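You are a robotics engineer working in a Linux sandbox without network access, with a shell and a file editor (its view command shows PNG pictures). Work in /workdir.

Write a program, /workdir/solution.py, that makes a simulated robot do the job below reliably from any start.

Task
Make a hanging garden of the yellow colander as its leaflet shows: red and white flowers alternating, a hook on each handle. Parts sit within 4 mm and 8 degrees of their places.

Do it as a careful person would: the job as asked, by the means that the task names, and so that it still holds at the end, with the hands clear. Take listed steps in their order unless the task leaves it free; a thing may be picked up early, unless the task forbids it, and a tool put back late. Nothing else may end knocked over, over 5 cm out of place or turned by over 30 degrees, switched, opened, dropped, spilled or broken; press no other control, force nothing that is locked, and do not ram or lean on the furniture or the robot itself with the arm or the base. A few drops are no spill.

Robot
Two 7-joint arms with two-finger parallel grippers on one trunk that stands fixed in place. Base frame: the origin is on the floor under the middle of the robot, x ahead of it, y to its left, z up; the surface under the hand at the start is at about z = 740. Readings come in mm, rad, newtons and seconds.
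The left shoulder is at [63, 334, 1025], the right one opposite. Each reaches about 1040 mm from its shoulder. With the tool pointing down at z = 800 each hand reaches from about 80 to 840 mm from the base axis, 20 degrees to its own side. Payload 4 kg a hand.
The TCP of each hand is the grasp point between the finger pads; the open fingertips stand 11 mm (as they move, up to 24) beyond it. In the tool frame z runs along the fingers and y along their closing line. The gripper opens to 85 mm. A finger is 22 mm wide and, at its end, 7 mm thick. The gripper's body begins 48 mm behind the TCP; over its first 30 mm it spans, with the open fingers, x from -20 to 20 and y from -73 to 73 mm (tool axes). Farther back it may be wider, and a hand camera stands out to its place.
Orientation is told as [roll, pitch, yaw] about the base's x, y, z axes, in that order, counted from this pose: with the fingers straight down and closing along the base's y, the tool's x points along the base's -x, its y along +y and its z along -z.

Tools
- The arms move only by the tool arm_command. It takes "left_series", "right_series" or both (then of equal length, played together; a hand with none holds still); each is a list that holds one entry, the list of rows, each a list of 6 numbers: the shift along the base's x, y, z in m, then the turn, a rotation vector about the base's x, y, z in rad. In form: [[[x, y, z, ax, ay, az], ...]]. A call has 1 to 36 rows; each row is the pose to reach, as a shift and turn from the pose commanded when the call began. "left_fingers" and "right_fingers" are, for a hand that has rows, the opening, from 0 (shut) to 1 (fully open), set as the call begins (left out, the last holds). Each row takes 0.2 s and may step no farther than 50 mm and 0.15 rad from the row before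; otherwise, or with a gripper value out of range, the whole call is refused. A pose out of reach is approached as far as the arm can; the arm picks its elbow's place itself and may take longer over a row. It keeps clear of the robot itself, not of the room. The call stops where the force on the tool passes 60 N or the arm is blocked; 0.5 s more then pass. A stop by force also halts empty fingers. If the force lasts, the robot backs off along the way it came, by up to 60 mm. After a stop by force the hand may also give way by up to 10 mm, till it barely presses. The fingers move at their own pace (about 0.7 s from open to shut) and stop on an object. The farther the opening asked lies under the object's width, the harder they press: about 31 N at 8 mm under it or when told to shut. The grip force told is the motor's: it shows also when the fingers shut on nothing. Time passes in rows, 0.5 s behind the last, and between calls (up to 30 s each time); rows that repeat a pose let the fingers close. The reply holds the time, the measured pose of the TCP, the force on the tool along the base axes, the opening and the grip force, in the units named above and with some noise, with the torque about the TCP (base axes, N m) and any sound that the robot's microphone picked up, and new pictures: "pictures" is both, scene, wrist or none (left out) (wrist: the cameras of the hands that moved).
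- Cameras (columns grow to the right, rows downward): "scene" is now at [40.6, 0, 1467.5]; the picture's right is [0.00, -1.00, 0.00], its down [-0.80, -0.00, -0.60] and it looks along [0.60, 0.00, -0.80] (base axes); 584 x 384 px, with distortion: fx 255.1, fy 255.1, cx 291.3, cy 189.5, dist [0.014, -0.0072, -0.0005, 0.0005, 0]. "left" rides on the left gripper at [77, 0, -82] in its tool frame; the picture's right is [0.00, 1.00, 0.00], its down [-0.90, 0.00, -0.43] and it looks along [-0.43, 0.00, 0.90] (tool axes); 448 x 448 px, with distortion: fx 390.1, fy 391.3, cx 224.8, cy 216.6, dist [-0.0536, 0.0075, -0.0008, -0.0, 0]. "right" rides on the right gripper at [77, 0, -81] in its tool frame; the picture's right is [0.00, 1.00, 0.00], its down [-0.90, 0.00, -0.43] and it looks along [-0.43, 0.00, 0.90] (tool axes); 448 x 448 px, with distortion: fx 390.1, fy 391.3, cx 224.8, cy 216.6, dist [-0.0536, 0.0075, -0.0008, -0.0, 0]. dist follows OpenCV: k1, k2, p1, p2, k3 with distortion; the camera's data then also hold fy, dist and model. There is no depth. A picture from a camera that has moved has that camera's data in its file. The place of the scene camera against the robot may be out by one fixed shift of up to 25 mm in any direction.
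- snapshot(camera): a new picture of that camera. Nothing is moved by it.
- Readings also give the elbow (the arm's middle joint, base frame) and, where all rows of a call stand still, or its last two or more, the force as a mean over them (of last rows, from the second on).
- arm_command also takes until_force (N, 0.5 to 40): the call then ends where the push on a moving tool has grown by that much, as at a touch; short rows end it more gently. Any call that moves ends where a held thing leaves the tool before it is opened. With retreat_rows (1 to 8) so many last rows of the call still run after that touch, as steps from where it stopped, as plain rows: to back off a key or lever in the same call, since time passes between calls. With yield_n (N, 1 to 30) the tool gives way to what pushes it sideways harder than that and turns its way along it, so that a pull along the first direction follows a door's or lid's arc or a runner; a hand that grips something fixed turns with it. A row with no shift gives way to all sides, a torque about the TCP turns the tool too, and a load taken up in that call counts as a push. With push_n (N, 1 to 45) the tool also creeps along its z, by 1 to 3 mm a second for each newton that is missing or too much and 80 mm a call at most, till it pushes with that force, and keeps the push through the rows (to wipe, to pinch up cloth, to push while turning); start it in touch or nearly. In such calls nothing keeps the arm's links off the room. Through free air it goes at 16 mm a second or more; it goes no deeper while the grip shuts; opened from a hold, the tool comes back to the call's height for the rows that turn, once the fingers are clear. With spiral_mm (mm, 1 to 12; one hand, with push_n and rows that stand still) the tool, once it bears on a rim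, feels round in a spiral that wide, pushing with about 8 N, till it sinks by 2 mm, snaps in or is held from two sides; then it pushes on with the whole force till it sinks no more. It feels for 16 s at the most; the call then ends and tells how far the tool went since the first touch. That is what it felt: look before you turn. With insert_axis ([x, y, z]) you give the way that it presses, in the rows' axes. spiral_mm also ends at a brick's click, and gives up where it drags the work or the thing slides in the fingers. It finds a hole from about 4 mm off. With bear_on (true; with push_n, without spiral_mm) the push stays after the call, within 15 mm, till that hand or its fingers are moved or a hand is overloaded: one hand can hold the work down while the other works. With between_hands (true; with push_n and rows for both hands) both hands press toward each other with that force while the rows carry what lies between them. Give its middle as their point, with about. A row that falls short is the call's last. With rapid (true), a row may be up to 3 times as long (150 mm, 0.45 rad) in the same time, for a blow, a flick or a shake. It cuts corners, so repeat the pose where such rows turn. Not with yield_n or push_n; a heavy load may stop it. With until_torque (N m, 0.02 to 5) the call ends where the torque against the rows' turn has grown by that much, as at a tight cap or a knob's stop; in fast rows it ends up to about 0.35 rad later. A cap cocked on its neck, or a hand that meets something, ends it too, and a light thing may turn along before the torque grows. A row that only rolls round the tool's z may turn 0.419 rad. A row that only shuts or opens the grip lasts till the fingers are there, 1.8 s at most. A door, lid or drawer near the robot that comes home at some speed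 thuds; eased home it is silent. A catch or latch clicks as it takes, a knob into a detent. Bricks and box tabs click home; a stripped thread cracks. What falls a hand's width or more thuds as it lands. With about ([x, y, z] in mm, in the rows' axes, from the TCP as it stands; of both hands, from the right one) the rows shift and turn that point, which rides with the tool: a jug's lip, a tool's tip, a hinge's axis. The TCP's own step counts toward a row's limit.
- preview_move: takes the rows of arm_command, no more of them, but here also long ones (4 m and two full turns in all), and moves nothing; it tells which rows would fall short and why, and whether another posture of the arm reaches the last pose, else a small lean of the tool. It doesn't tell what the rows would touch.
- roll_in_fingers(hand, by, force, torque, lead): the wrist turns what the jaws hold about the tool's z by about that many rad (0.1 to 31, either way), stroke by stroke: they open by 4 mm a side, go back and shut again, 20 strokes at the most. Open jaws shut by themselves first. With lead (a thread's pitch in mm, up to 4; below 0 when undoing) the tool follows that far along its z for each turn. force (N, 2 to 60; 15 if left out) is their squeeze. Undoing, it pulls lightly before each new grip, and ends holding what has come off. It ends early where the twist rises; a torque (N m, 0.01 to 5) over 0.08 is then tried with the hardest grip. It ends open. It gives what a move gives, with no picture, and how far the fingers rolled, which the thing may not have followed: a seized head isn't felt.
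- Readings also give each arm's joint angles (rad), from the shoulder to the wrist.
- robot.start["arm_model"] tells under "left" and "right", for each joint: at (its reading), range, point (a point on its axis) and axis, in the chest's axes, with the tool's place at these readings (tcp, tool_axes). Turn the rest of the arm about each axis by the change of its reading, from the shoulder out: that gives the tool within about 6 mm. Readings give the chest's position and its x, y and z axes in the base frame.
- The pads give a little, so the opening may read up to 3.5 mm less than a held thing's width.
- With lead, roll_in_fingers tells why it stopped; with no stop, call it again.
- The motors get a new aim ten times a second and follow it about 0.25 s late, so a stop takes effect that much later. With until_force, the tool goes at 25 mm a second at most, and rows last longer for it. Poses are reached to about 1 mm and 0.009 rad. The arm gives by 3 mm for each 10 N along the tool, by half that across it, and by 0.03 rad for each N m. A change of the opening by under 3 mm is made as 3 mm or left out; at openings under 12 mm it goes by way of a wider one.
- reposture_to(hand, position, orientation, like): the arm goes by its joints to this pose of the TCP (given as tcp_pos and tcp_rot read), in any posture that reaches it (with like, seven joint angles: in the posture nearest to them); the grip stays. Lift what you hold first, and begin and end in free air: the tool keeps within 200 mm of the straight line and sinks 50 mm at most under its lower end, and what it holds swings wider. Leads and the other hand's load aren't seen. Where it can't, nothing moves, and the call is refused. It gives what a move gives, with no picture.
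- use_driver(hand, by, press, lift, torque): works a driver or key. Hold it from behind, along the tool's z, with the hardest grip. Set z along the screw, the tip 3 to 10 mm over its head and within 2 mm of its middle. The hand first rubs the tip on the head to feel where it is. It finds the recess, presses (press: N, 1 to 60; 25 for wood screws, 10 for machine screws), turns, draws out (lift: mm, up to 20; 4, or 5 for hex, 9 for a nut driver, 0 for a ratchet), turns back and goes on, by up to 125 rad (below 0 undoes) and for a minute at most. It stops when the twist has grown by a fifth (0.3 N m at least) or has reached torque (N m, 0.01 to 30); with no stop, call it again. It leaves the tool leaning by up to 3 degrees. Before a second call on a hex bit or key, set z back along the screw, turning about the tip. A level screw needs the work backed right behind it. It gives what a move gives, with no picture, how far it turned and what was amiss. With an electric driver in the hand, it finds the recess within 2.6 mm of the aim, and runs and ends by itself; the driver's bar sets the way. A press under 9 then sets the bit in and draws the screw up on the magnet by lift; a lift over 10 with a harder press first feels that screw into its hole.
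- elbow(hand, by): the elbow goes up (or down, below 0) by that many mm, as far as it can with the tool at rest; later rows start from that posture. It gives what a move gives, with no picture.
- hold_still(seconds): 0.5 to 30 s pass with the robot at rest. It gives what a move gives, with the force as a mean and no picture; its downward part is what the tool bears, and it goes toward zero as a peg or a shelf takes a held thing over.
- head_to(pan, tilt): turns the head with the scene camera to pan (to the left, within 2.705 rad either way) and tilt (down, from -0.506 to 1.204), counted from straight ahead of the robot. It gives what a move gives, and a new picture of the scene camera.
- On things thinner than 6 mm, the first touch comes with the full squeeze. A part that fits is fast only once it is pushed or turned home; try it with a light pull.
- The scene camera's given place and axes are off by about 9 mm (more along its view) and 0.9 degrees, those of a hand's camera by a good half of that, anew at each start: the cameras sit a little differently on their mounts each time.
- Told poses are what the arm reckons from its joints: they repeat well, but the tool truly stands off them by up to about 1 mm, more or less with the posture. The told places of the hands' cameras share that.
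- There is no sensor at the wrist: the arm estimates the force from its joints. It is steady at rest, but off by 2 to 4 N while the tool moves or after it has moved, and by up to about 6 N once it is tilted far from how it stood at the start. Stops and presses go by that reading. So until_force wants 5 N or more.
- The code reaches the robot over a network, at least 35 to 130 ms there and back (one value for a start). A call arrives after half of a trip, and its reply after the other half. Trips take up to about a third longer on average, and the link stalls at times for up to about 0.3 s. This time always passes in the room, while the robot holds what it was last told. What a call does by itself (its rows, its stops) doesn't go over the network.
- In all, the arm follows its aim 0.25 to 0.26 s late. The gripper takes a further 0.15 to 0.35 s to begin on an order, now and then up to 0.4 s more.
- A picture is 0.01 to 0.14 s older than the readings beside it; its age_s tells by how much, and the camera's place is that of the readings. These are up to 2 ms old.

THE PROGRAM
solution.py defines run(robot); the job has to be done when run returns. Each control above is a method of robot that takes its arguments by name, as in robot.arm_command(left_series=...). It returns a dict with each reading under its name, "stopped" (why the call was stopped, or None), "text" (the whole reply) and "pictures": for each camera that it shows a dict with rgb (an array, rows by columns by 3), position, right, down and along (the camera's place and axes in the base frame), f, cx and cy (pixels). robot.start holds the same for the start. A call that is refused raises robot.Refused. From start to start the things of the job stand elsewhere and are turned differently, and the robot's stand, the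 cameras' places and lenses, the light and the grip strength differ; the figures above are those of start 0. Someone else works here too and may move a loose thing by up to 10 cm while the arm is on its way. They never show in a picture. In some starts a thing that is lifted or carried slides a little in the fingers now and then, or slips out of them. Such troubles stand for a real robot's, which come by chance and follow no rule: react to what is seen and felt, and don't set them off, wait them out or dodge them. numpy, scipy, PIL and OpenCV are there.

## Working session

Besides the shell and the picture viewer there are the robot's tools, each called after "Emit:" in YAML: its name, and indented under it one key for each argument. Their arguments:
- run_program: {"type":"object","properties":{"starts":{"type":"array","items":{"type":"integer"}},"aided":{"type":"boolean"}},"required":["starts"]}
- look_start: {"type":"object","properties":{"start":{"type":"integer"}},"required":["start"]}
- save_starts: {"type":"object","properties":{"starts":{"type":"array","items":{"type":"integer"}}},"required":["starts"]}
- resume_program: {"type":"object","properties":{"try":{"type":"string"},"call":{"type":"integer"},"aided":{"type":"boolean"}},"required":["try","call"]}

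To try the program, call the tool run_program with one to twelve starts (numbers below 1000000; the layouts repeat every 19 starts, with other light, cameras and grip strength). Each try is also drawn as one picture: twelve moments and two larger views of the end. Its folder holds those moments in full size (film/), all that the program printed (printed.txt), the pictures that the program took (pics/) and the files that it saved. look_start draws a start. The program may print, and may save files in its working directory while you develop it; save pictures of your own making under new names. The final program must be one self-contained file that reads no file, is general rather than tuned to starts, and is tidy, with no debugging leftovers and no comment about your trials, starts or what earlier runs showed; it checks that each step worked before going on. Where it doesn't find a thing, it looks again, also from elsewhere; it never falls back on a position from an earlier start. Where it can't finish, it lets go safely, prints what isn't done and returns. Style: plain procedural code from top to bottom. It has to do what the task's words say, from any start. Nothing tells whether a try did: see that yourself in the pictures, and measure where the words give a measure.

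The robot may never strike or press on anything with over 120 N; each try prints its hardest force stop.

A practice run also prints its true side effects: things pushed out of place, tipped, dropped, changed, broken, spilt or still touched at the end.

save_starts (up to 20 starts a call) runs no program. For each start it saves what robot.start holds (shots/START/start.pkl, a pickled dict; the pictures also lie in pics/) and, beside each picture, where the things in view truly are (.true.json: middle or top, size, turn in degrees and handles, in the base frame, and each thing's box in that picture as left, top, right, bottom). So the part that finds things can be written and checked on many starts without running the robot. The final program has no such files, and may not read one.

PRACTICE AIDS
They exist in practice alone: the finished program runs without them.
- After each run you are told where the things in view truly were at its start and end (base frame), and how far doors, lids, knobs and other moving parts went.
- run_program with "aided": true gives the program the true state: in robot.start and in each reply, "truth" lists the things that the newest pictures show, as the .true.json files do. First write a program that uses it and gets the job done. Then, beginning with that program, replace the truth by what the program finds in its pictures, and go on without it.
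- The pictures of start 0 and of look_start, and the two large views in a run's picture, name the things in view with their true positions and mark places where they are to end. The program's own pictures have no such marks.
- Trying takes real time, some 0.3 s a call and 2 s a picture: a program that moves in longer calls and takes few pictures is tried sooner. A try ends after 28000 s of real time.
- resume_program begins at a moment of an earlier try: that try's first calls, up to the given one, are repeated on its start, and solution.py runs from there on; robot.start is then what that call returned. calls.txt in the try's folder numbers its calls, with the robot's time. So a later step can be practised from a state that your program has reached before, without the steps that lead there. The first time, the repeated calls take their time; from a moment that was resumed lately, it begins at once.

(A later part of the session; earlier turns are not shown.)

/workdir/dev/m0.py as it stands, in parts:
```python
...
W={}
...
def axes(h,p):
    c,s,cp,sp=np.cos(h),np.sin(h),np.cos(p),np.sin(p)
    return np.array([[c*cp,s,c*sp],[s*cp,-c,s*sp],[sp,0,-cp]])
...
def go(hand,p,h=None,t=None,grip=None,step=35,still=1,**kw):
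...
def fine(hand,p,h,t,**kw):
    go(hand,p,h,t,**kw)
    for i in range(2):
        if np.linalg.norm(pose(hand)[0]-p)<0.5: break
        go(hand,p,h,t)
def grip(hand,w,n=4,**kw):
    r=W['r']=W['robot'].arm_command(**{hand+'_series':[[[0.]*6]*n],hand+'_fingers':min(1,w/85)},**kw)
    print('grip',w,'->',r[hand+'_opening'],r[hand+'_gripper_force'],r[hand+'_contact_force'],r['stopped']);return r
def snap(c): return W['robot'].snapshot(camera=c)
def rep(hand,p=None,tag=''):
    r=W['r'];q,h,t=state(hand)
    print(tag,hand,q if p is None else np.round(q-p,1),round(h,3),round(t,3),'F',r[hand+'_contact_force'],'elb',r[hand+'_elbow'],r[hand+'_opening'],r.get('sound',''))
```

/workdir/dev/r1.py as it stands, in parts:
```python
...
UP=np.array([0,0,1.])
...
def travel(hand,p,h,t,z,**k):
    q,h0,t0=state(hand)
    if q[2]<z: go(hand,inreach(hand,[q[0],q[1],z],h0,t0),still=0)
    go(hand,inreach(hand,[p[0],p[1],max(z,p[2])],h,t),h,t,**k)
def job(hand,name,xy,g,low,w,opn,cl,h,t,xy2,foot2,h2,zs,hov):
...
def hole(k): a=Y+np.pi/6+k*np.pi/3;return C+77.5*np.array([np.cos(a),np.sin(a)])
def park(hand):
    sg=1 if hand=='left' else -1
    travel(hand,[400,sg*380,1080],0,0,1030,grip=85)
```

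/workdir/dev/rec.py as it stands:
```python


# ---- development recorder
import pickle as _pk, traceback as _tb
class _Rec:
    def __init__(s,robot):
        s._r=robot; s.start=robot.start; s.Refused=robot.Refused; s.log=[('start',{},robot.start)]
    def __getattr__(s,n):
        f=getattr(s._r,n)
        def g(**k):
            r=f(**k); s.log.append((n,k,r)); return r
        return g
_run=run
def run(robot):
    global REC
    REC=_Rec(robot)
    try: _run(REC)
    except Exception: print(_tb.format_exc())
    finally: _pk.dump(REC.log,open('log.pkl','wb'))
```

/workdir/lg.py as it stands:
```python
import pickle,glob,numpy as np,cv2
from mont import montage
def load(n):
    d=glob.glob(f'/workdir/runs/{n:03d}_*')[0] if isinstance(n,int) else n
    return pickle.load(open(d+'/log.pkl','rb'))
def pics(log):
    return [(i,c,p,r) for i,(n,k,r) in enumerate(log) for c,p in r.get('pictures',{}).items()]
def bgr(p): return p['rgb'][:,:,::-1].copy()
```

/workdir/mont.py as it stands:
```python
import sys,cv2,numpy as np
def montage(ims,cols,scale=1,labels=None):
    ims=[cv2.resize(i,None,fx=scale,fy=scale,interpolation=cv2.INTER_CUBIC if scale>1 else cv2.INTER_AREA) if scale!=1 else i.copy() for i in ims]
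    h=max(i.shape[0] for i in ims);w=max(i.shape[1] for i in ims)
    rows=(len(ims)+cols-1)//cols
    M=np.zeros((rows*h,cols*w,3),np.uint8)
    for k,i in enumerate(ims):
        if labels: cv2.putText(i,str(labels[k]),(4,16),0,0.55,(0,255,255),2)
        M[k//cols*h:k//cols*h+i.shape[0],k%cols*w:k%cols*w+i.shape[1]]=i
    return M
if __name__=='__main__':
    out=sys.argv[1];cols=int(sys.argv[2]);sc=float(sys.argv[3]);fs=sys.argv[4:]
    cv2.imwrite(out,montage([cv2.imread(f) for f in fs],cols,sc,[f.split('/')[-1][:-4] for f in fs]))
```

View /workdir/v/a.png

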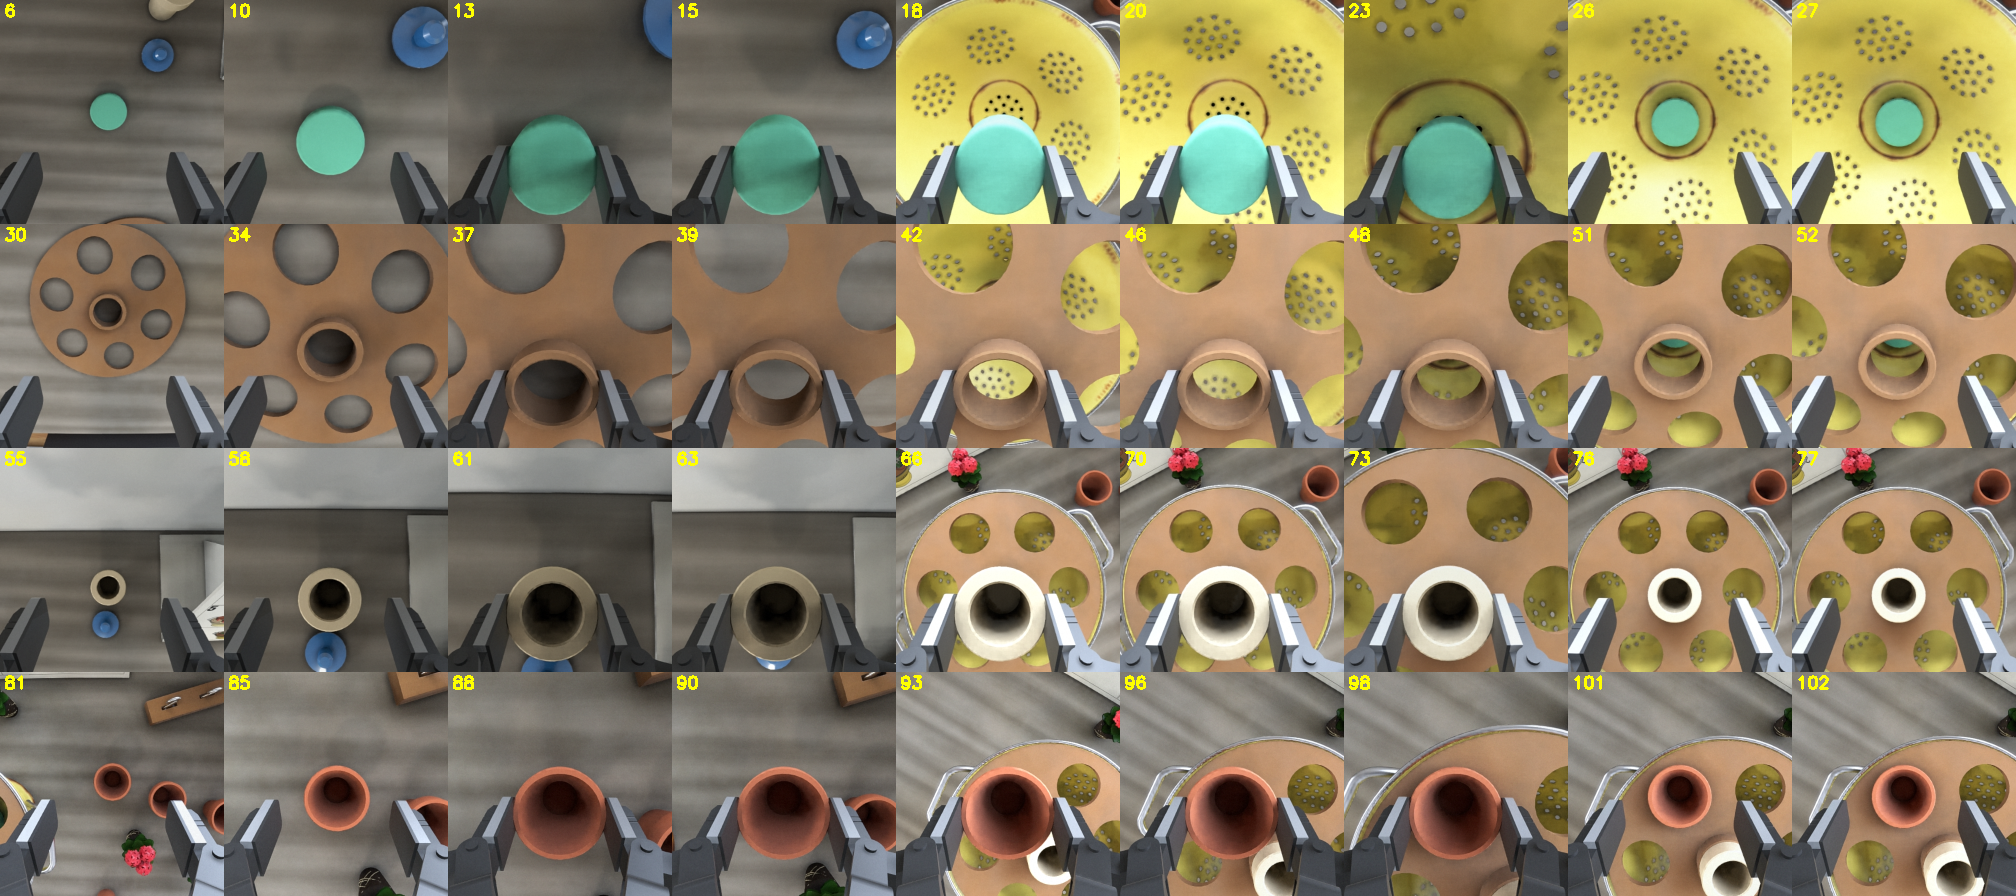

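View /workdir/v/b.png

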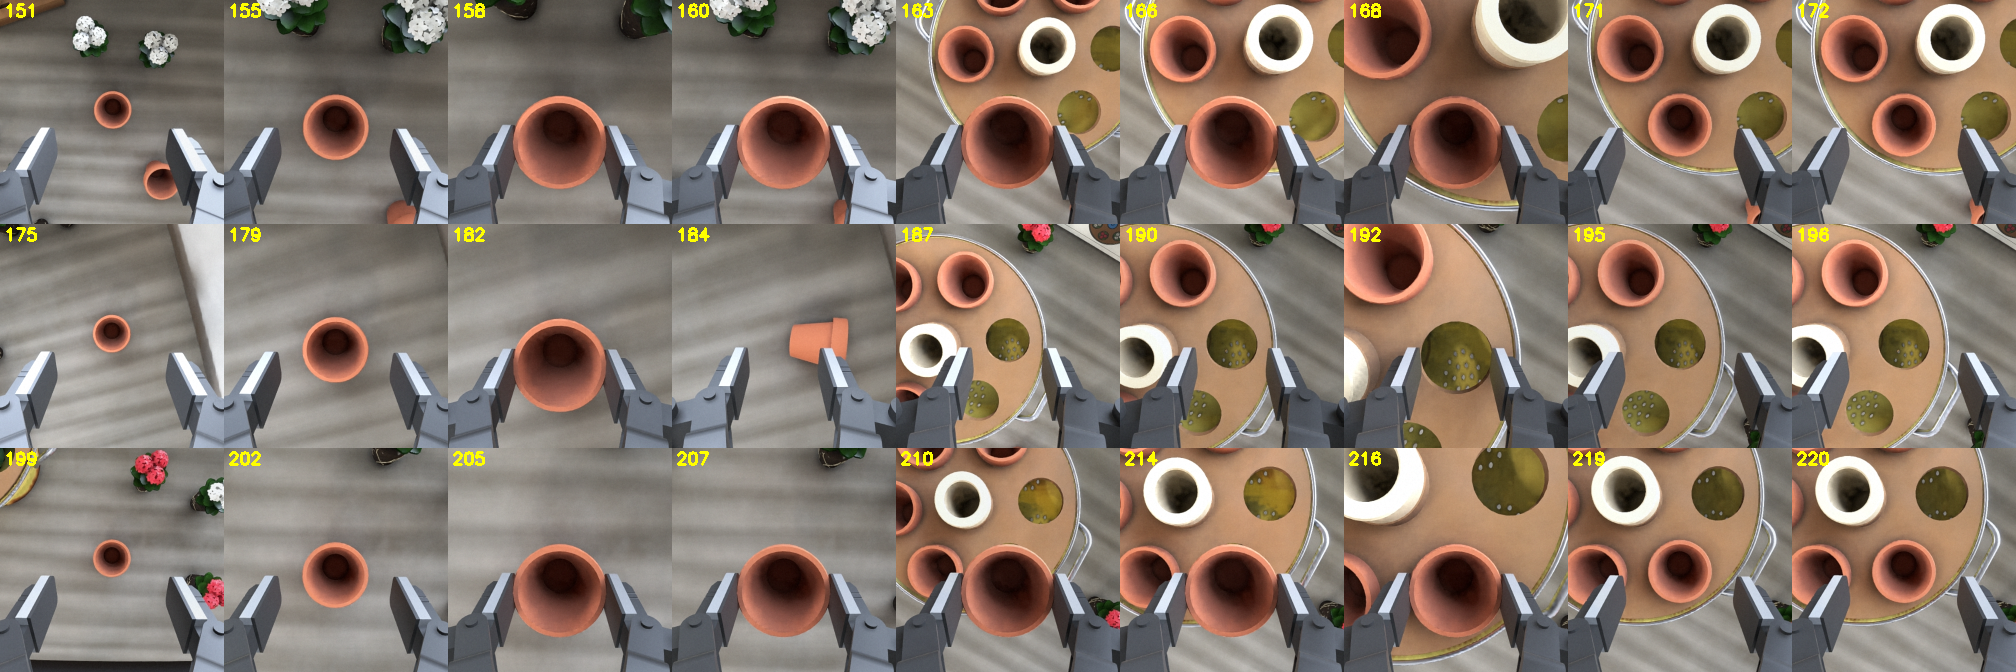

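```bash
cd /workdir/dev && cat m0.py r1.py - rec.py > ../solution.py <<'E'
def run(robot):
    W['robot']=robot; W['r']=robot.start
    fl=[((747,-12),0.2,2),((493,-325),0,3),((524,-229),0,4),((687,-425),0,1),((672,-518),0,5)]
    for xy,h,k in fl:
        job('right','flower',xy,70,55,38,62,38,h,0.35,hole(k),833,0.5,1030,70)
    park('right')
    job('left','stopper',[830.5,306.2],25,14,16,40,8,0,0.45,C,896,-0.5,1000,40)
    park('left')
    h=np.radians(-72.9)
    for xy,a,t in (((749.4,-277.6),Y+np.pi,0.3),((764,-340.4),Y,0.0)):
        hand='right'
        p=np.array([*xy,785+8.])+axes(h,t)[:,2]*(4-24)
        travel(hand,p,h,t,950,grip=25);snap(hand)
        fine(hand,p+UP*40,h,t);snap(hand)
        go(hand,p,h,t,step=10,until_force=8);rep(hand,p,'hook at');snap(hand)
        grip(hand,0,5);snap(hand)
        go(hand,p+UP*50,h,t,step=10);rep(hand,None,'lifted');snap(hand)
        o=np.array([np.cos(a),np.sin(a),0])
        p=np.array([*C,866+8.])+o*136.6+axes(a,t)[:,2]*(4-24)
        travel(hand,p+o*25,a,t,1030);snap(hand)
        fine(hand,p+o*22+UP*28,a,t);snap(hand)
        if t>0:
            go('left',[380,200,1000],0.5,-0.3);go('left',[440,170,900],0,-0.9);snap('left')
        fine(hand,p+o*13.2+UP*17.8,a,t);rep(hand,p,'a');snap(hand)
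        if t>0: snap('left')
        go(hand,p+o*3.9+UP*7.3,a,t,step=4,until_force=6);rep(hand,p,'b');snap(hand)
        if t>0: snap('left')
        go(hand,p+UP*2.5,a,t,step=4,until_force=6);rep(hand,p,'c');snap(hand)
        if t>0: snap('left')
        grip(hand,20,4);snap(hand)
        go(hand,p+UP*50,a,t,step=10);r=snap(hand)
        if t>0:
            snap('left');go('left',[380,200,1000],0.5,-0.3);park('left')
    park('right');r=snap('scene')
    print([(x['name'],x['centre'],x['yaw'],x['tilt'],x['foot_top_z']) for x in r['truth']])
E
```

```text
(no output)
```

Emit:
resume_program:
  try: "runs/007_start0"
  call: 218
  aided: true

```text
start 0: the program ran to its end; ended at 542 s after 215 calls; force stops 0; side effects: none; picture: runs/008_start0/film.png
truly, at the start (base frame, mm): yellow colander middle [560.0, 19.0, 805.0], turned -88.0 degrees; blue cup stopper middle [830.0, 306.0, 756.0], turned 171.0 degrees; cork pot disc middle [450.0, 331.0, 751.0], turned 163.0 degrees; clay watering cup middle [900.0, 300.0, 780.0], turned 84.0 degrees; round drain pad middle [749.0, 377.0, 750.0], turned -85.0 degrees; white flower plug middle [687.0, -425.0, 788.0], turned -122.0 degrees; red flower plug middle [356.0, -322.0, 788.0], turned -10.0 degrees; little clay pot middle [471.0, -536.0, 767.0], turned -153.0 degrees; white flower plug middle [493.0, -325.0, 788.0], turned -171.0 degrees; little clay pot middle [586.0, -457.0, 767.0], turned 167.0 degrees; red flower plug middle [524.0, -229.0, 788.0], turned -61.0 degrees; little clay pot middle [601.0, -273.0, 767.0], turned -90.0 degrees; large steel hook middle [748.0, -278.0, 770.0], turned -72.0 degrees; little clay pot middle [628.0, -188.0, 767.0], turned 120.0 degrees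; red flower plug middle [747.0, -12.0, 788.0], turned 85.0 degrees; little clay pot middle [574.0, -369.0, 767.0], turned 85.0 degrees
truly, at the end (base frame, mm): yellow colander middle [559.0, 19.0, 805.0], turned -88.0 degrees; blue cup stopper middle [560.0, 19.0, 911.0], turned 141.0 degrees; cork pot disc middle [561.0, 18.0, 875.0], turned 152.0 degrees; clay watering cup middle [560.0, 19.0, 864.0], turned 52.0 degrees; white flower plug middle [637.0, 21.0, 882.0], turned -94.0 degrees; red flower plug middle [356.0, -322.0, 788.0], turned -10.0 degrees; little clay pot middle [462.0, -570.0, 763.0], turned 169.0 degrees; white flower plug middle [520.0, 85.0, 882.0], turned -136.0 degrees; little clay pot middle [483.0, 16.0, 857.0], turned -164.0 degrees; red flower plug middle [482.0, 16.0, 882.0], turned -34.0 degrees; little clay pot middle [519.0, 85.0, 857.0], turned -62.0 degrees; large steel hook middle [556.0, 154.0, 845.0], turned 92.0 degrees; little clay pot middle [598.0, 87.0, 857.0], turned 169.0 degrees; red flower plug middle [598.0, 88.0, 882.0], turned 144.0 degrees; little clay pot middle [637.0, 21.0, 857.0], turned 113.0 degrees; little clay pot middle [524.0, -50.0, 857.0], turned 120.0 degrees
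[2.8, -0.8, 0.7] None
[('blue cup stopper', [560.0, 19.0, 911.0], 142.0, 0, [895.0, 928.0])]
hook at right [-0.3  0.7  0.3] -1.272 0.297 F [1.8, 0.9, 2.6] elb [433.2, -260.0, 1206.0] 24.8 
grip 0 -> 4.0 27.7 [1.4, 0.7, 2.7] None
lifted right [ 748.1 -272.6  862.3] -1.273 0.3 F [1.7, 3.9, 0.0] elb [423.0, -261.1, 1225.9] 4.0 
a right [ 1.5 12.7 18.4] 1.606 0.304 F [20.3, 0.2, -0.3] elb [394.1, -194.0, 1241.0] 4.0 
stopped stopped in row 4 (right hand): the force on the tool changed by as much as was asked (hand on the other arm); the commanded pose now lies on the row's line, as far along as the tool got
b right [ 1.7  8.1 14.3] 1.594 0.302 F [-0.7, 0.3, 3.1] elb [393.9, -198.1, 1244.9] 4.0 
c right [-0.4  1.1  5.8] 1.603 0.302 F [-0.7, 3.1, 4.9] elb [395.2, -205.1, 1247.2] 4.0 
grip 20 -> 20.1 0.0 [-1.5, 1.7, 5.3] None
hook at right [0.1 0.5 0.5] -1.275 0.003 F [0.0, 0.7, 0.3] elb [452.9, -349.0, 1173.0] 24.8 
grip 0 -> 4.0 27.4 [0.1, 1.0, 0.3] None
lifted right [ 763.8 -340.2  862.5] -1.275 0.002 F [-1.3, 1.6, 0.3] elb [451.0, -346.9, 1179.0] 4.0 
a right [  0.4 -13.3  17.5] -1.54 -0.002 F [-0.3, -0.8, 1.9] elb [310.1, -255.1, 1355.1] 4.0 
b right [ 0.4 -4.1  7.9] -1.54 -0.002 F [0.8, -0.6, 3.1] elb [311.9, -249.0, 1351.9] 4.0 
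c right [-0.3  0.7  2.1] -1.531 -0.002 F [-1.1, 0.5, 2.3] elb [316.1, -245.8, 1347.9] 4.0 
grip 20 -> 20.1 0.1 [-1.0, 0.5, 2.5] None
[('yellow colander', [559.0, 19.0, 805.0], -88.0, 0, [740.0, 871.0]), ('blue cup stopper', [560.0, 19.0, 911.0], 141.0, 0, [895.0, 928.0]), ('cork pot disc', [561.0, 18.0, 875.0], 152.0, 0, [864.0, 886.0]), ('clay watering cup', [560.0, 19.0, 864.0], 52.0, 0, [824.0, 904.0]), ('round drain pad', [559.0, 18.0, 782.0], -112.0, 0, [772.0, 792.0]), ('white flower plug', [637.0, 21.0, 882.0], -94.0, 0, [834.0, 930.0]), ('red flower plug', [356.0, -322.0, 788.0], -10.0, 0, [740.0, 836.0]), ('little clay pot', [462.0, -570.0, 763.0], 169.0, 76, [719.0, 806.0]), ('white flower plug', [520.0, 85.0, 882.0], -136.0, 0, [834.0, 930.0]), ('little clay pot', [483.0, 16.0, 857.0], -164.0, 0, [830.0, 884.0]), ('red flower plug', [482.0, 16.0, 882.0], -34.0, 0, [834.0, 930.0]), ('little clay pot', [519.0, 85.0, 857.0], -62.0, 0, [830.0, 884.0]), ('large steel hook', [556.0, 154.0, 845.0], 92.0, 3, [818.0, 873.0]), ('little clay pot', [598.0, 87.0, 857.0], 169.0, 0, [830.0, 884.0]), ('red flower plug', [598.0, 88.0, 882.0], 144.0, 0, [834.0, 930.0]), ('little clay pot', [637.0, 21.0, 857.0], 113.0, 0, [830.0, 884.0])]
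```

```bash
cd /workdir; head -48 runs/008_start0/printed.txt | grep -v '^stopped.*as was asked;' | grep -v 'grip 62\|hover'| cut -c1-130; python3 -c "
from lg import *
L=load(8);P=[x for x in pics(L) if x[0]>0]
print(len(P))
cv2.imwrite('v/a.png',montage([bgr(p) for i,c,p,r in P[27:54]],9,0.5,[i for i,c,p,r in P[27:54]]))
cv2.imwrite('v/b.png',montage([bgr(p) for i,c,p,r in P[54:-1]],8,0.55,[i for i,c,p,r in P[54:-1]]))
"
```

```text
flower at right [-0.2  0.9  0.3] 0.194 0.347 F [-1.6, 0.7, 3.4] elb [408.9, -211.1, 1228.1] 62.0 
grip 38 -> 39.6 4.2 [-1.1, 0.6, 5.6] None
lifted right [742.8 -13.  879.3] 0.204 0.349 F [-2.1, -0.2, -0.9] elb [396.9, -216.9, 1251.2] 39.6 
down right [1.3 0.1 1.6] 0.495 0.349 F [-2.3, 0.5, -0.3] elb [324.9, -197.0, 1322.7] 39.3 
[('red flower plug', [596.0, 87.0, 882.0], 103.0, 0, [834.0, 930.0])]
flower at right [-0.4  0.   0.6] 0.004 0.351 F [-0.3, 3.8, 2.0] elb [252.9, -337.0, 1398.0] 62.0 
grip 38 -> 39.9 4.5 [-0.1, 3.8, 4.4] None
lifted right [ 488.6 -324.6  880.3] 0.004 0.351 F [-1.2, 3.2, -0.8] elb [196.0, -360.0, 1422.0] 39.9 
down right [0.9 1.1 1.2] 0.499 0.349 F [-1.4, 1.1, 2.1] elb [289.9, -210.0, 1356.0] 39.6 
[('white flower plug', [520.0, 86.0, 882.0], -136.0, 0, [834.0, 930.0])]
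flower at right [-0.7  0.2  0.7] -0.002 0.356 F [0.3, 1.1, 1.1] elb [270.1, -286.0, 1386.9] 62.4 
grip 38 -> 40.3 4.6 [0.1, 0.9, 3.8] None
lifted right [ 520.1 -229.6  879.6] -0.0 0.346 F [-1.1, 3.7, 0.3] elb [231.9, -320.0, 1409.0] 40.3 
down right [ 0.4  0.2 -0.6] 0.494 0.351 F [-2.1, 1.1, 3.3] elb [256.0, -254.1, 1389.0] 40.3 
[('red flower plug', [482.0, 16.0, 882.0], -34.0, 0, [834.0, 930.0])]
flower at right [ 0.4  0.4 -0.7] 0.002 0.348 F [-0.7, 0.6, 3.1] elb [341.1, -442.9, 1317.2] 62.0 
grip 38 -> 39.9 5.2 [-1.0, 0.9, 5.4] None
lifted right [ 683.  -425.1  879.8] 0.003 0.356 F [-0.8, 1.9, 0.2] elb [311.9, -445.9, 1341.1] 39.9 
down right [0.1 0.9 0.8] 0.505 0.353 F [-1.8, 1.8, 6.1] elb [342.1, -243.0, 1325.1] 39.9 
[('white flower plug', [636.0, 22.0, 882.0], -93.0, 0, [834.0, 930.0])]
flower at right [ 0.2 -0.2 -0.1] 0.007 0.349 F [-0.7, 1.1, 2.0] elb [318.1, -502.1, 1309.0] 62.4 
grip 38 -> 40.3 4.5 [-1.0, 1.3, 3.9] None
lifted right [ 668.2 -518.2  879.7] 0.001 0.349 F [-1.2, 2.8, -1.1] elb [294.9, -494.0, 1333.1] 40.3 
down right [ 1.   0.3 -0.2] 0.5 0.354 F [-0.6, 1.8, 4.8] elb [262.9, -294.0, 1392.1] 40.3 
[]
stopper at left [-0.7  0.9  0.5] 0.004 0.45 F [2.0, -0.5, 0.1] elb [423.8, 268.2, 1227.1] 39.9 
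grip 8 -> 15.5 22.6 [1.9, 0.5, 0.9] None
lifted left [822.4 306.3 841.5] 0.004 0.45 F [1.9, -0.5, 0.7] elb [406.0, 266.9, 1254.9] 15.5 
down left [ 0.8 -0.1 -1.2] -0.502 0.452 F [1.7, -1.0, 3.8] elb [202.9, 196.0, 1396.9] 15.5 
grip 40 -> 40.3 0.1 [2.8, -0.8, 0.7] None
[('blue cup stopper', [560.0, 19.0, 911.0], 142.0, 0, [895.0, 928.0])]
hook at right [-0.3  0.7  0.3] -1.272 0.297 F [1.8, 0.9, 2.6] elb [433.2, -260.0, 1206.0] 24.8 
grip 0 -> 4.0 27.7 [1.4, 0.7, 2.7] None
lifted right [ 748.1 -272.6  862.3] -1.273 0.3 F [1.7, 3.9, 0.0] elb [423.0, -261.1, 1225.9] 4.0 
a right [ 1.5 12.7 18.4] 1.606 0.304 F [20.3, 0.2, -0.3] elb [394.1, -194.0, 1241.0] 4.0 
84
```

View /workdir/v/a.png

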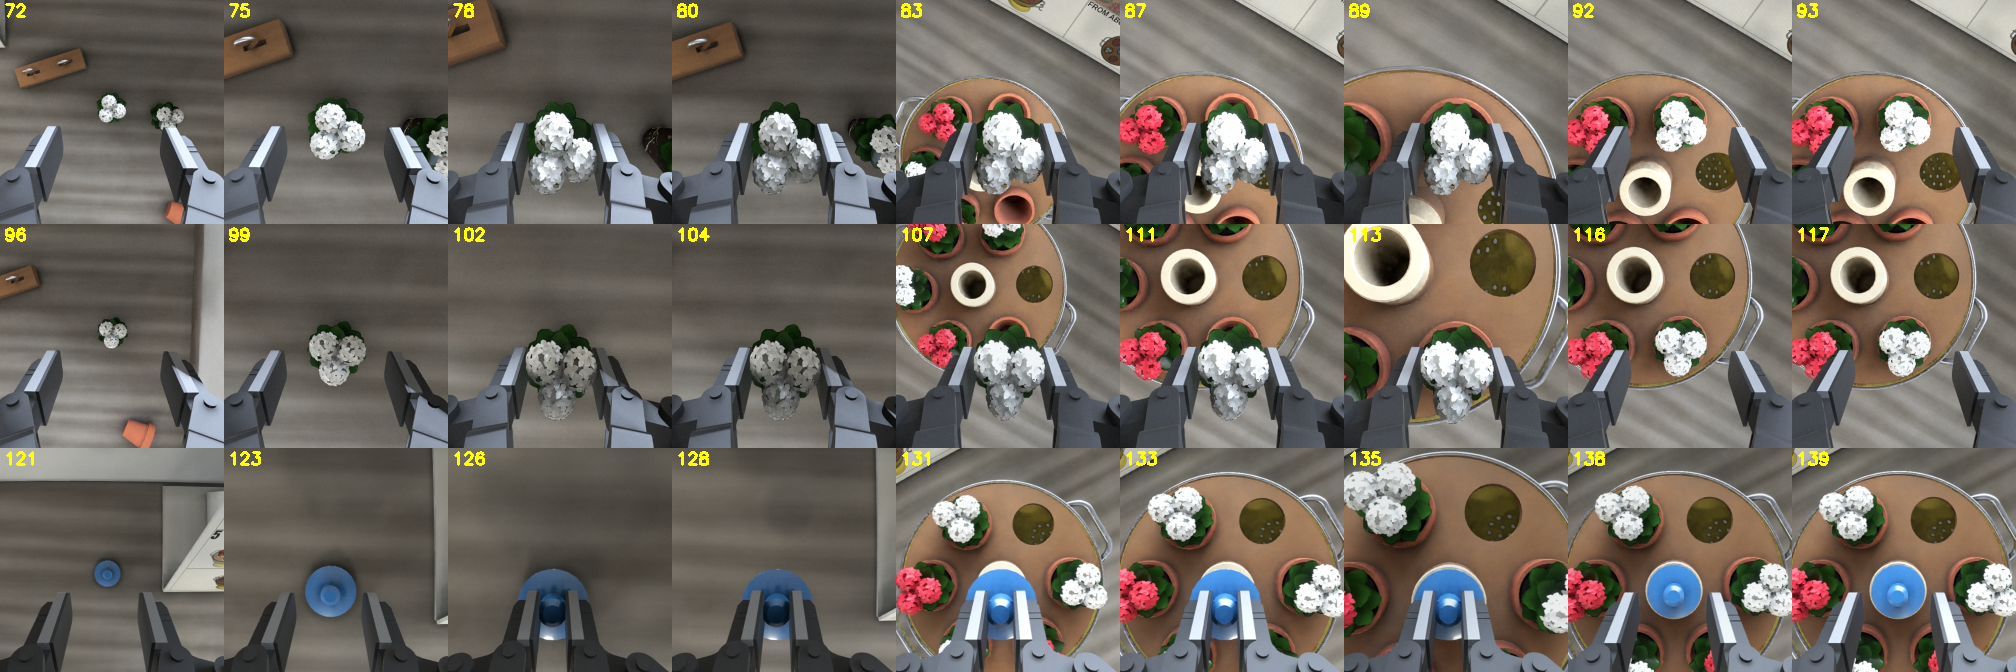

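View /workdir/v/b.png

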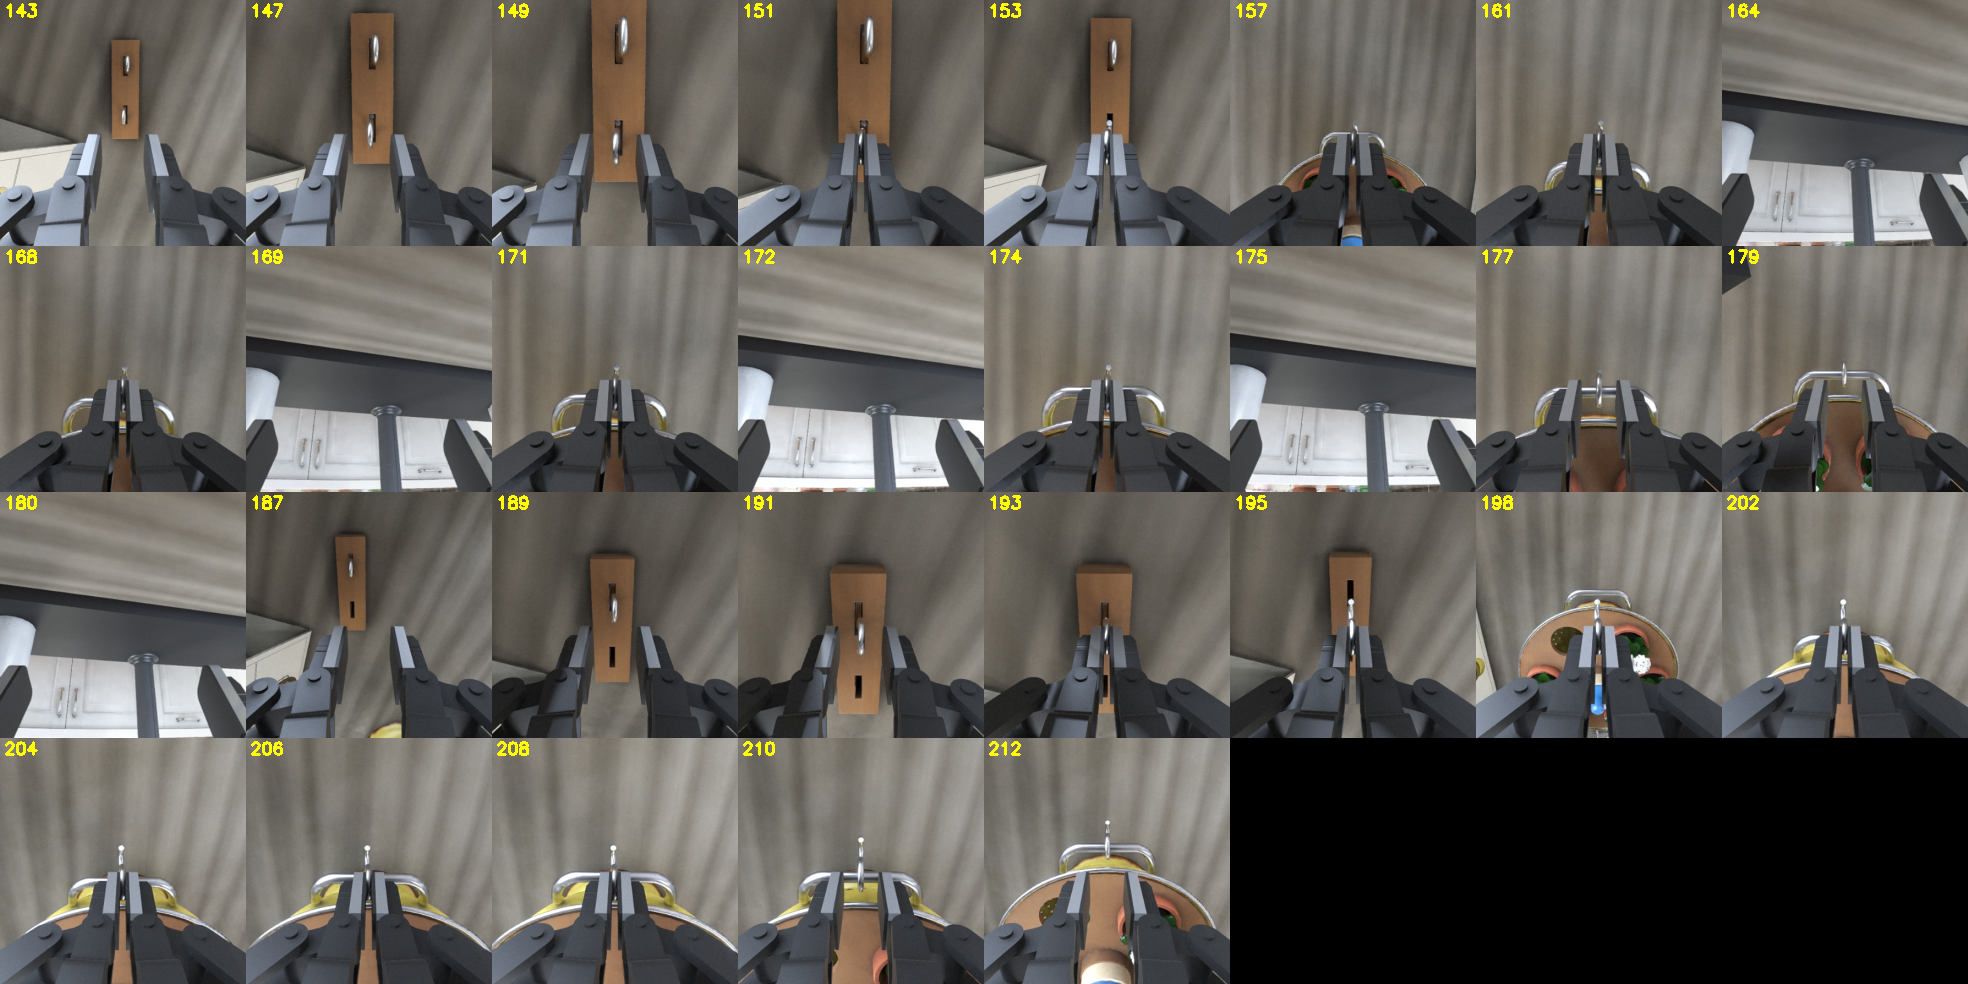

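Emit:
save_starts:
  starts: [19,20,35,38,54]

```text
shots/19: start.pkl, pics/000_scene.true.json, pics/000_right.true.json, pics/000_left.true.json
shots/20: start.pkl, pics/000_scene.true.json, pics/000_right.true.json, pics/000_left.true.json
shots/35: start.pkl, pics/000_scene.true.json, pics/000_right.true.json, pics/000_left.true.json
shots/38: start.pkl, pics/000_scene.true.json, pics/000_right.true.json, pics/000_left.true.json
shots/54: start.pkl, pics/000_scene.true.json, pics/000_right.true.json, pics/000_left.true.json
```

```bash
cd /workdir; python3 -c "
import json,pickle
for s in (0,19,38,1,20,16,35,54):
    t=json.load(open(f'shots/{s}/pics/000_scene.true.json'))['things']
    d=pickle.load(open(f'shots/{s}/start.pkl','rb'))
    print(s,d['head pan, tilt'],d['left_tcp_pos'],[(x['name'][:8],x['centre'][:2],x['yaw']) for x in t if 'hook' in x['name'] or 'colander' in x['name'] or 'pad' in x['name']])
"
```

```text
0 [0.0, 0.929] [360.1, 108.3, 1144.1] [('yellow c', [560.0, 19.0], -88.0), ('round dr', [749.0, 377.0], -85.0), ('large st', [748.0, -278.0], -72.0)]
19 [0.003, 1.004] [450.2, 95.5, 1097.0] [('yellow c', [560.0, 19.0], -88.0), ('round dr', [749.0, 377.0], -85.0), ('large st', [748.0, -278.0], -72.0)]
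38 [-0.072, 0.963] [444.7, 117.8, 1045.6] [('yellow c', [560.0, 18.0], -88.0), ('round dr', [749.0, 377.0], -85.0), ('large st', [748.0, -278.0], -72.0)]
1 [-0.091, 0.883] [446.9, 106.3, 1060.1] [('yellow c', [546.0, 30.0], -81.0), ('round dr', [890.0, 322.0], -141.0), ('large st', [756.0, -294.0], -92.0)]
20 [-0.049, 0.901] [448.8, 102.0, 1091.9] [('yellow c', [546.0, 30.0], -81.0), ('round dr', [890.0, 322.0], -141.0), ('large st', [756.0, -294.0], -92.0)]
16 [0.183, 0.939] [417.7, 191.9, 1078.8] [('yellow c', [506.0, 252.0], -8.0), ('round dr', [714.0, 350.0], 95.0), ('large st', [831.0, -120.0], -66.0)]
35 [0.173, 0.941] [467.0, 277.9, 1101.8] [('yellow c', [506.0, 252.0], -8.0), ('round dr', [714.0, 350.0], 95.0), ('large st', [831.0, -120.0], -66.0)]
54 [0.199, 0.932] [474.6, 264.5, 1085.1] [('yellow c', [506.0, 252.0], -8.0), ('round dr', [714.0, 350.0], 95.0), ('large st', [831.0, -120.0], -66.0)]
```

```bash
cd /workdir/dev && cat > a_motion.py <<'E'
"""Build the hanging garden in the yellow colander, in the order of its leaflet.

Lengths are in mm and angles in rad, in the robot's base frame. A hand's attitude is a heading (the
side that its camera is on) and a lean (how far the fingers point that way instead of straight
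down), so the closing line is always level.
"""
from types import SimpleNamespace

import cv2
import numpy as np
from scipy import ndimage
from scipy.optimize import least_squares
from scipy.spatial import cKDTree
from scipy.spatial.transform import Rotation

UP = np.array([0.0, 0.0, 1.0])
SHOULDER = {"left": np.array([60.0, 330.0, 1025.0]), "right": np.array([60.0, -330.0, 1025.0])}
WRIST_BACK = 309.5
MAX_REACH = 724.0
CAMERA_AT = np.array([77.0, 0.0, -82.0])
CAMERA_ALONG = np.array([-0.43, 0.0, 0.903])
LOOK_DOWN = 0.44

rig = SimpleNamespace()


# ---------------------------------------------------------------- moving the arms

def wrap(angle, period=2 * np.pi):
    return (angle + period / 2) % period - period / 2


def level(angle):
    return np.array([np.cos(angle), np.sin(angle), 0.0])


def bearing(vector):
    return np.arctan2(vector[1], vector[0])


def turn(angle):
    return np.array([level(angle), level(angle + np.pi / 2), UP]).T


def apart(a, b):
    return np.hypot(a[0] - b[0], a[1] - b[1])


def tool_axes(heading, lean):
    ahead = level(heading)
    return np.array([ahead * np.cos(lean) + UP * np.sin(lean), level(heading - np.pi / 2),
                     ahead * np.sin(lean) - UP * np.cos(lean)]).T


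def outward(hand, point):
    return bearing(np.asarray(point)[:2] - SHOULDER[hand][:2])


def unwound(hand, point, heading):
    """The heading that the wrist reaches without turning the camera past the shoulder."""
    return outward(hand, point) + wrap(heading - outward(hand, point))


def tool_frame(hand):
    axes = Rotation.from_euler("xyz", rig.reading[hand + "_tcp_rot"]).as_matrix() @ np.diag([-1.0, 1.0, -1.0])
    return np.array(rig.reading[hand + "_tcp_pos"], float), axes


def tool_pose(hand):
    pos, axes = tool_frame(hand)
    return pos, unwound(hand, pos, np.arctan2(axes[0, 1], -axes[1, 1])), np.arctan2(axes[2, 0], -axes[2, 2])


def wrist_from_shoulder(hand, pos, heading, lean):
    return pos - WRIST_BACK * tool_axes(heading, lean)[:, 2] - SHOULDER[hand]


def within_reach(hand, pos, heading, lean):
    """The point itself, or the nearest one at that height that the arm reaches."""
    wrist = wrist_from_shoulder(hand, pos, heading, lean)
    spare = np.sqrt(max(MAX_REACH ** 2 - wrist[2] ** 2, 1.0)) / np.hypot(*wrist[:2])
    return pos - np.append(wrist[:2], 0.0) * max(0.0, 1 - spare)


def command(hand, rows, opening=None, **options):
    options[hand + "_series"] = [np.array(rows, float).tolist()]
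    if opening is not None:
        options[hand + "_fingers"] = float(np.clip(opening / 85, 0, 1))
    rig.reading = rig.robot.arm_command(**options)
    return rig.reading["stopped"]


def move(hand, pos, heading=None, lean=None, opening=None, step=36.0, settle=1, **options):
    """Go straight to a pose. Returns why the move was stopped, or None."""
    pos0, heading0, lean0 = tool_pose(hand)
    pos = np.asarray(pos, float)
    heading = heading0 if heading is None else unwound(hand, pos, heading)
    lean = lean0 if lean is None else lean
    swing = np.hypot(heading - heading0, lean - lean0)
    count = int(max(1, np.ceil(np.linalg.norm(pos - pos0) / step), np.ceil(swing / 0.11)))
    if count > 22:
        middle = (heading + heading0) / 2, (lean + lean0) / 2
        return (move(hand, within_reach(hand, (pos + pos0) / 2, *middle), *middle, opening, step, 0, **options)
                or move(hand, pos, heading, lean, None, step, settle, **options))
    axes0 = tool_frame(hand)[1]
    rows = []
    for share in list(np.arange(1, count + 1) / count) + [1.0] * settle:
        attitude = heading0 + (heading - heading0) * share, lean0 + (lean - lean0) * share
        point = within_reach(hand, pos0 + (pos - pos0) * share, *attitude) if share < 1 else pos
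        rows.append([*(point - pos0) / 1000, *Rotation.from_matrix(tool_axes(*attitude) @ axes0.T).as_rotvec()])
    return command(hand, rows, opening, **options)


def move_exactly(hand, pos, heading, lean, **options):
    stopped = move(hand, pos, heading, lean, **options)
    for _ in range(2):
        if not stopped and np.linalg.norm(tool_frame(hand)[0] - pos) > 0.7:
            stopped = move(hand, pos, heading, lean)
    return stopped


def set_fingers(hand, opening):
    command(hand, np.zeros((5, 6)), opening)
    return rig.reading[hand + "_opening"]


def rise(hand, height, **options):
    pos, heading, lean = tool_pose(hand)
    if pos[2] < height - 2:
        return move(hand, within_reach(hand, np.array([pos[0], pos[1], height]), heading, lean), **options)
    return None


def travel(hand, pos, heading, lean, height, opening=None):
    """Go up to a safe height and across to above a point."""
    goal = within_reach(hand, np.array([pos[0], pos[1], max(height, pos[2])]), heading, lean)
    return rise(hand, height, settle=0) or move(hand, goal, heading, lean, opening)


def park(hand):
    side = np.sign(SHOULDER[hand][1])
    travel(hand, np.array([400.0, side * 400.0, 1100.0]), 0.0, 0.0, rig.table + 300, opening=85)


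def view(hand, target, distance, spin=0.0, lean=LOOK_DOWN):
    """Take a picture of a point from above with an empty hand."""
    heading = outward(hand, target) + spin
    pos = target - tool_axes(heading, lean) @ (CAMERA_AT + CAMERA_ALONG * distance)
    pos = within_reach(hand, pos, heading, lean)
    if travel(hand, pos, heading, lean, min(pos[2], rig.table + 260), opening=85):
        raise RuntimeError("the %s arm was stopped on its way" % hand)
    return snapshot(hand)

E
cat > b_camera.py <<'E'

# ---------------------------------------------------------------- cameras

def camera_of(picture, mount):
    """A picture with its camera's place, corrected by the measured error of the mount."""
    axes = Rotation.from_matrix(np.array([picture["right"], picture["down"], picture["along"]]).T).as_matrix()
    lens = np.array([[picture["f"], 0, picture["cx"]], [0, picture["fy"], picture["cy"]], [0, 0, 1.0]])
    return SimpleNamespace(at=picture["position"] + axes @ mount[:3], lens=lens, picture=picture,
                           axes=axes @ Rotation.from_rotvec(mount[3:]).as_matrix(),
                           dist=np.array(picture["dist"], float), rgb=picture["rgb"])


def snapshot(name):
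    return camera_of(rig.robot.snapshot(camera=name)["pictures"][name], rig.mount[name])


def project(cam, points):
    local = (np.asarray(points, float) - cam.at) @ cam.axes
    x, y = np.moveaxis(np.clip(local[..., :2] / np.maximum(local[..., 2:], 1.0), -1.6, 1.6), -1, 0)
    k1, k2, p1, p2, k3 = cam.dist
    r2 = x * x + y * y
    gain = 1 + r2 * (k1 + r2 * (k2 + r2 * k3))
    bent = np.stack([x * gain + 2 * p1 * x * y + p2 * (r2 + 2 * x * x),
                     y * gain + 2 * p2 * x * y + p1 * (r2 + 2 * y * y)], -1)
    return bent * np.diag(cam.lens)[:2] + cam.lens[:2, 2]


def unproject(cam, pixels, height):
    """Where the rays of pixels reach a height."""
    flat = cv2.undistortPoints(np.asarray(pixels, float).reshape(-1, 1, 2), cam.lens, cam.dist).reshape(-1, 2)
    rays = np.c_[flat, np.ones(len(flat))] @ cam.axes.T
    return cam.at + rays * ((height - cam.at[2]) / np.minimum(rays[:, 2], -0.05))[:, None]


def sample(image, pixels):
    pixels = np.asarray(pixels, np.float32)
    grid = pixels.reshape(-1, pixels.shape[-2], 2)
    values = cv2.remap(image, grid, None, cv2.INTER_LINEAR, borderMode=cv2.BORDER_CONSTANT)
    return values.reshape(pixels.shape[:-1] + image.shape[2:])


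def blobs(mask, least=1):
    """Masks of the connected parts of a mask, the largest first."""
    count, labels, stats, _ = cv2.connectedComponentsWithStats(mask.astype(np.uint8))
    order = sorted(range(1, count), key=lambda i: -stats[i, 4])
    return [labels == i for i in order if stats[i, 4] >= least]


def middle_of(mask):
    return np.argwhere(mask).mean(0)[::-1]


def match_pattern(cam, pixels, pattern, yaws, cell):
    """The place and yaw at which most points of a standing pattern fall on the given pixels."""
    seen = np.array([unproject(cam, pixels, rig.table + z)[:, :2] for z in pattern[:, 2]])
    best = (0, None, None)
    for yaw in yaws:
        origins = (seen - (pattern @ turn(yaw).T)[:, None, :2]).reshape(-1, 2)
        origins = origins[np.abs(origins - cam.at[:2]).max(1) < 900]
        cells = np.floor(origins / cell).astype(int)
        low = cells.min(0)
        votes = np.zeros(cells.max(0) - low + 1, np.float32)
        np.add.at(votes, tuple((cells - low).T), 1)
        votes = cv2.GaussianBlur(votes, (0, 0), 0.8)
        if votes.max() > best[0]:
            peak = (np.array(np.unravel_index(votes.argmax(), votes.shape)) + low + 0.5) * cell
            best = (votes.max(), origins[np.linalg.norm(origins - peak, axis=1) < 1.5 * cell].mean(0), yaw)
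    return np.append(best[1], rig.table), best[2]

E
cat > c_colander.py <<'E'

# ---------------------------------------------------------------- the colander, and the hand cameras' mounts

def drain_holes():
    """The holes of the colander, with x along its handles and z from the table."""
    half = [(72.2, 6.5, 51.4), (75.3, 17.6, 55.7), (81.8, 6.4, 60.5), (81.7, 23.9, 63.8), (88.3, 12.7, 68.8),
            (89.9, 23.9, 74.0), (95.3, 6.4, 77.8), (97.3, 17.6, 83.5), (101.6, 6.5, 89.3)]
    cluster = np.array([(89.2, 0.0, 68.8)] + [(x, side * y, z) for x, y, z in half for side in (1, -1)])
    bottom = ([np.zeros(3)] + [12.8 * level(k * np.pi / 3) for k in range(6)]
              + [25.3 * level(0.258 + k * np.pi / 6) for k in range(12)])
    return np.vstack([np.array(bottom) + 29.6 * UP] + [cluster @ turn(0.151 + k * np.pi / 3).T for k in range(6)])


def yellowness(cam):
    red, green, blue = np.moveaxis(cv2.GaussianBlur(cam.rgb.astype(np.float32), (0, 0), 0.8), -1, 0)
    return np.minimum(red, green) - 0.8 * blue


def dots_on_yellow(cam):
    yellow = yellowness(cam)
    around = cv2.morphologyEx(yellow, cv2.MORPH_CLOSE, cv2.getStructuringElement(cv2.MORPH_ELLIPSE, (19, 19)))
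    depth = (around - yellow) / np.maximum(around, 50)
    count, labels, stats, _ = cv2.connectedComponentsWithStats(((depth > 0.35) & (around > 50)).astype(np.uint8))
    dots = [i for i in range(1, count) if 4 <= stats[i, 4] <= 220 and max(stats[i, 2:4]) <= 18
            and stats[i, 4] > 0.45 * stats[i, 2] * stats[i, 3]]
    return np.array(ndimage.center_of_mass(np.clip(depth - 0.25, 0, 0.4), labels, dots)).reshape(-1, 2)[:, ::-1]


def spot_colander():
    """Rough place of the largest yellow thing in the head camera."""
    for pan, tilt in ((0.0, 0.95), (0.4, 0.85), (-0.4, 0.85)):
        cam = camera_of(rig.robot.head_to(pan=pan, tilt=tilt)["pictures"]["scene"], np.zeros(6))
        red, green, blue = np.moveaxis(cam.rgb.astype(float), -1, 0)
        yellow = (green > 1.35 * blue + 12) & (green > 0.78 * red) & (red > 0.85 * green)
        for blob in blobs(yellow, least=800)[:1]:
            return unproject(cam, [middle_of(blob)], rig.table + 105)[0] - 105 * UP
    raise RuntimeError("the colander was not found")


def fit_drain_holes(cams, mount, free_mount):
    """Fit the colander's pose, and if asked the camera's mount, to its holes. None if they disagree."""
    holes = drain_holes()
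    pairs, start = [], None
    for cam in cams:
        dots = dots_on_yellow(cam)
        if len(dots) < 50:
            continue
        origin, yaw = match_pattern(cam, dots, holes, np.arange(0, np.pi / 3, 0.03), 2.5)
        start = np.append(origin, yaw) if start is None else start
        pose = np.append(origin, [0.0, 0.0, start[3] + wrap(yaw - start[3], np.pi / 3)])
        for limit in (7.0, 4.0, 2.5, 1.5):
            def pixels_at(p):
                return project(cam, holes @ Rotation.from_euler("xyz", p[3:]).as_matrix().T + p[:3])
            gaps, nearest = cKDTree(dots).query(pixels_at(pose))
            good = gaps < limit
            if good.sum() >= 20:
                pose = least_squares(lambda p: (pixels_at(p)[good] - dots[nearest[good]]).ravel(), pose,
                                     loss="soft_l1", x_scale="jac").x
        if good.sum() >= 50:
            pairs.append((cam.picture, holes[good], dots[nearest[good]]))
    if len(pairs) < (4 if free_mount else 1):
        return None

    def misses(p):
        return np.concatenate([(project(camera_of(picture, p[4:] if free_mount else mount),
                                        points @ turn(p[3]).T + p[:3]) - dots).ravel()
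                               for picture, points, dots in pairs])

    fit = least_squares(misses, np.append(start, mount) if free_mount else start, x_scale="jac")
    if fit.fun.std() > 1.5:
        return None
    return fit.x[:3], fit.x[3], fit.x[4:], fit.fun.std(), [len(p[1]) for p in pairs]

E
cat a_motion.py b_camera.py c_colander.py - rec.py > ../solution.py <<'E'
def run(robot):
    rig.robot,rig.reading,rig.table=robot,robot.start,740.0
    rig.mount={k:np.zeros(6) for k in ('left','right','scene')}
    park('left');park('right')
    c=spot_colander();print(c)
    for hand,sg in (('right',-1),('left',1)):
        cams=[view(hand,c+30*UP,d,s*sg,l) for d,s,l in ((380,0,0.44),(290,-1.4,0.44),(270,-0.5,0.05),(290,0,0.8),(270,0.6,0.1),(290,1.5,0.44))]
        print(hand,fit_drain_holes(cams,np.zeros(6),True))
        for x,y in (((450,-100),(740,0),(760,-250),(760,-450),(450,-420)) if sg<0 else ((500,150),(800,150),(800,450),(500,420))):
            view(hand,np.array([x,y,740.]),420)
            print(x,y,rig.reading[hand+'_tcp_pos'],rig.reading[hand+'_elbow'])
        park(hand)
E
```

```text
(no output)
```

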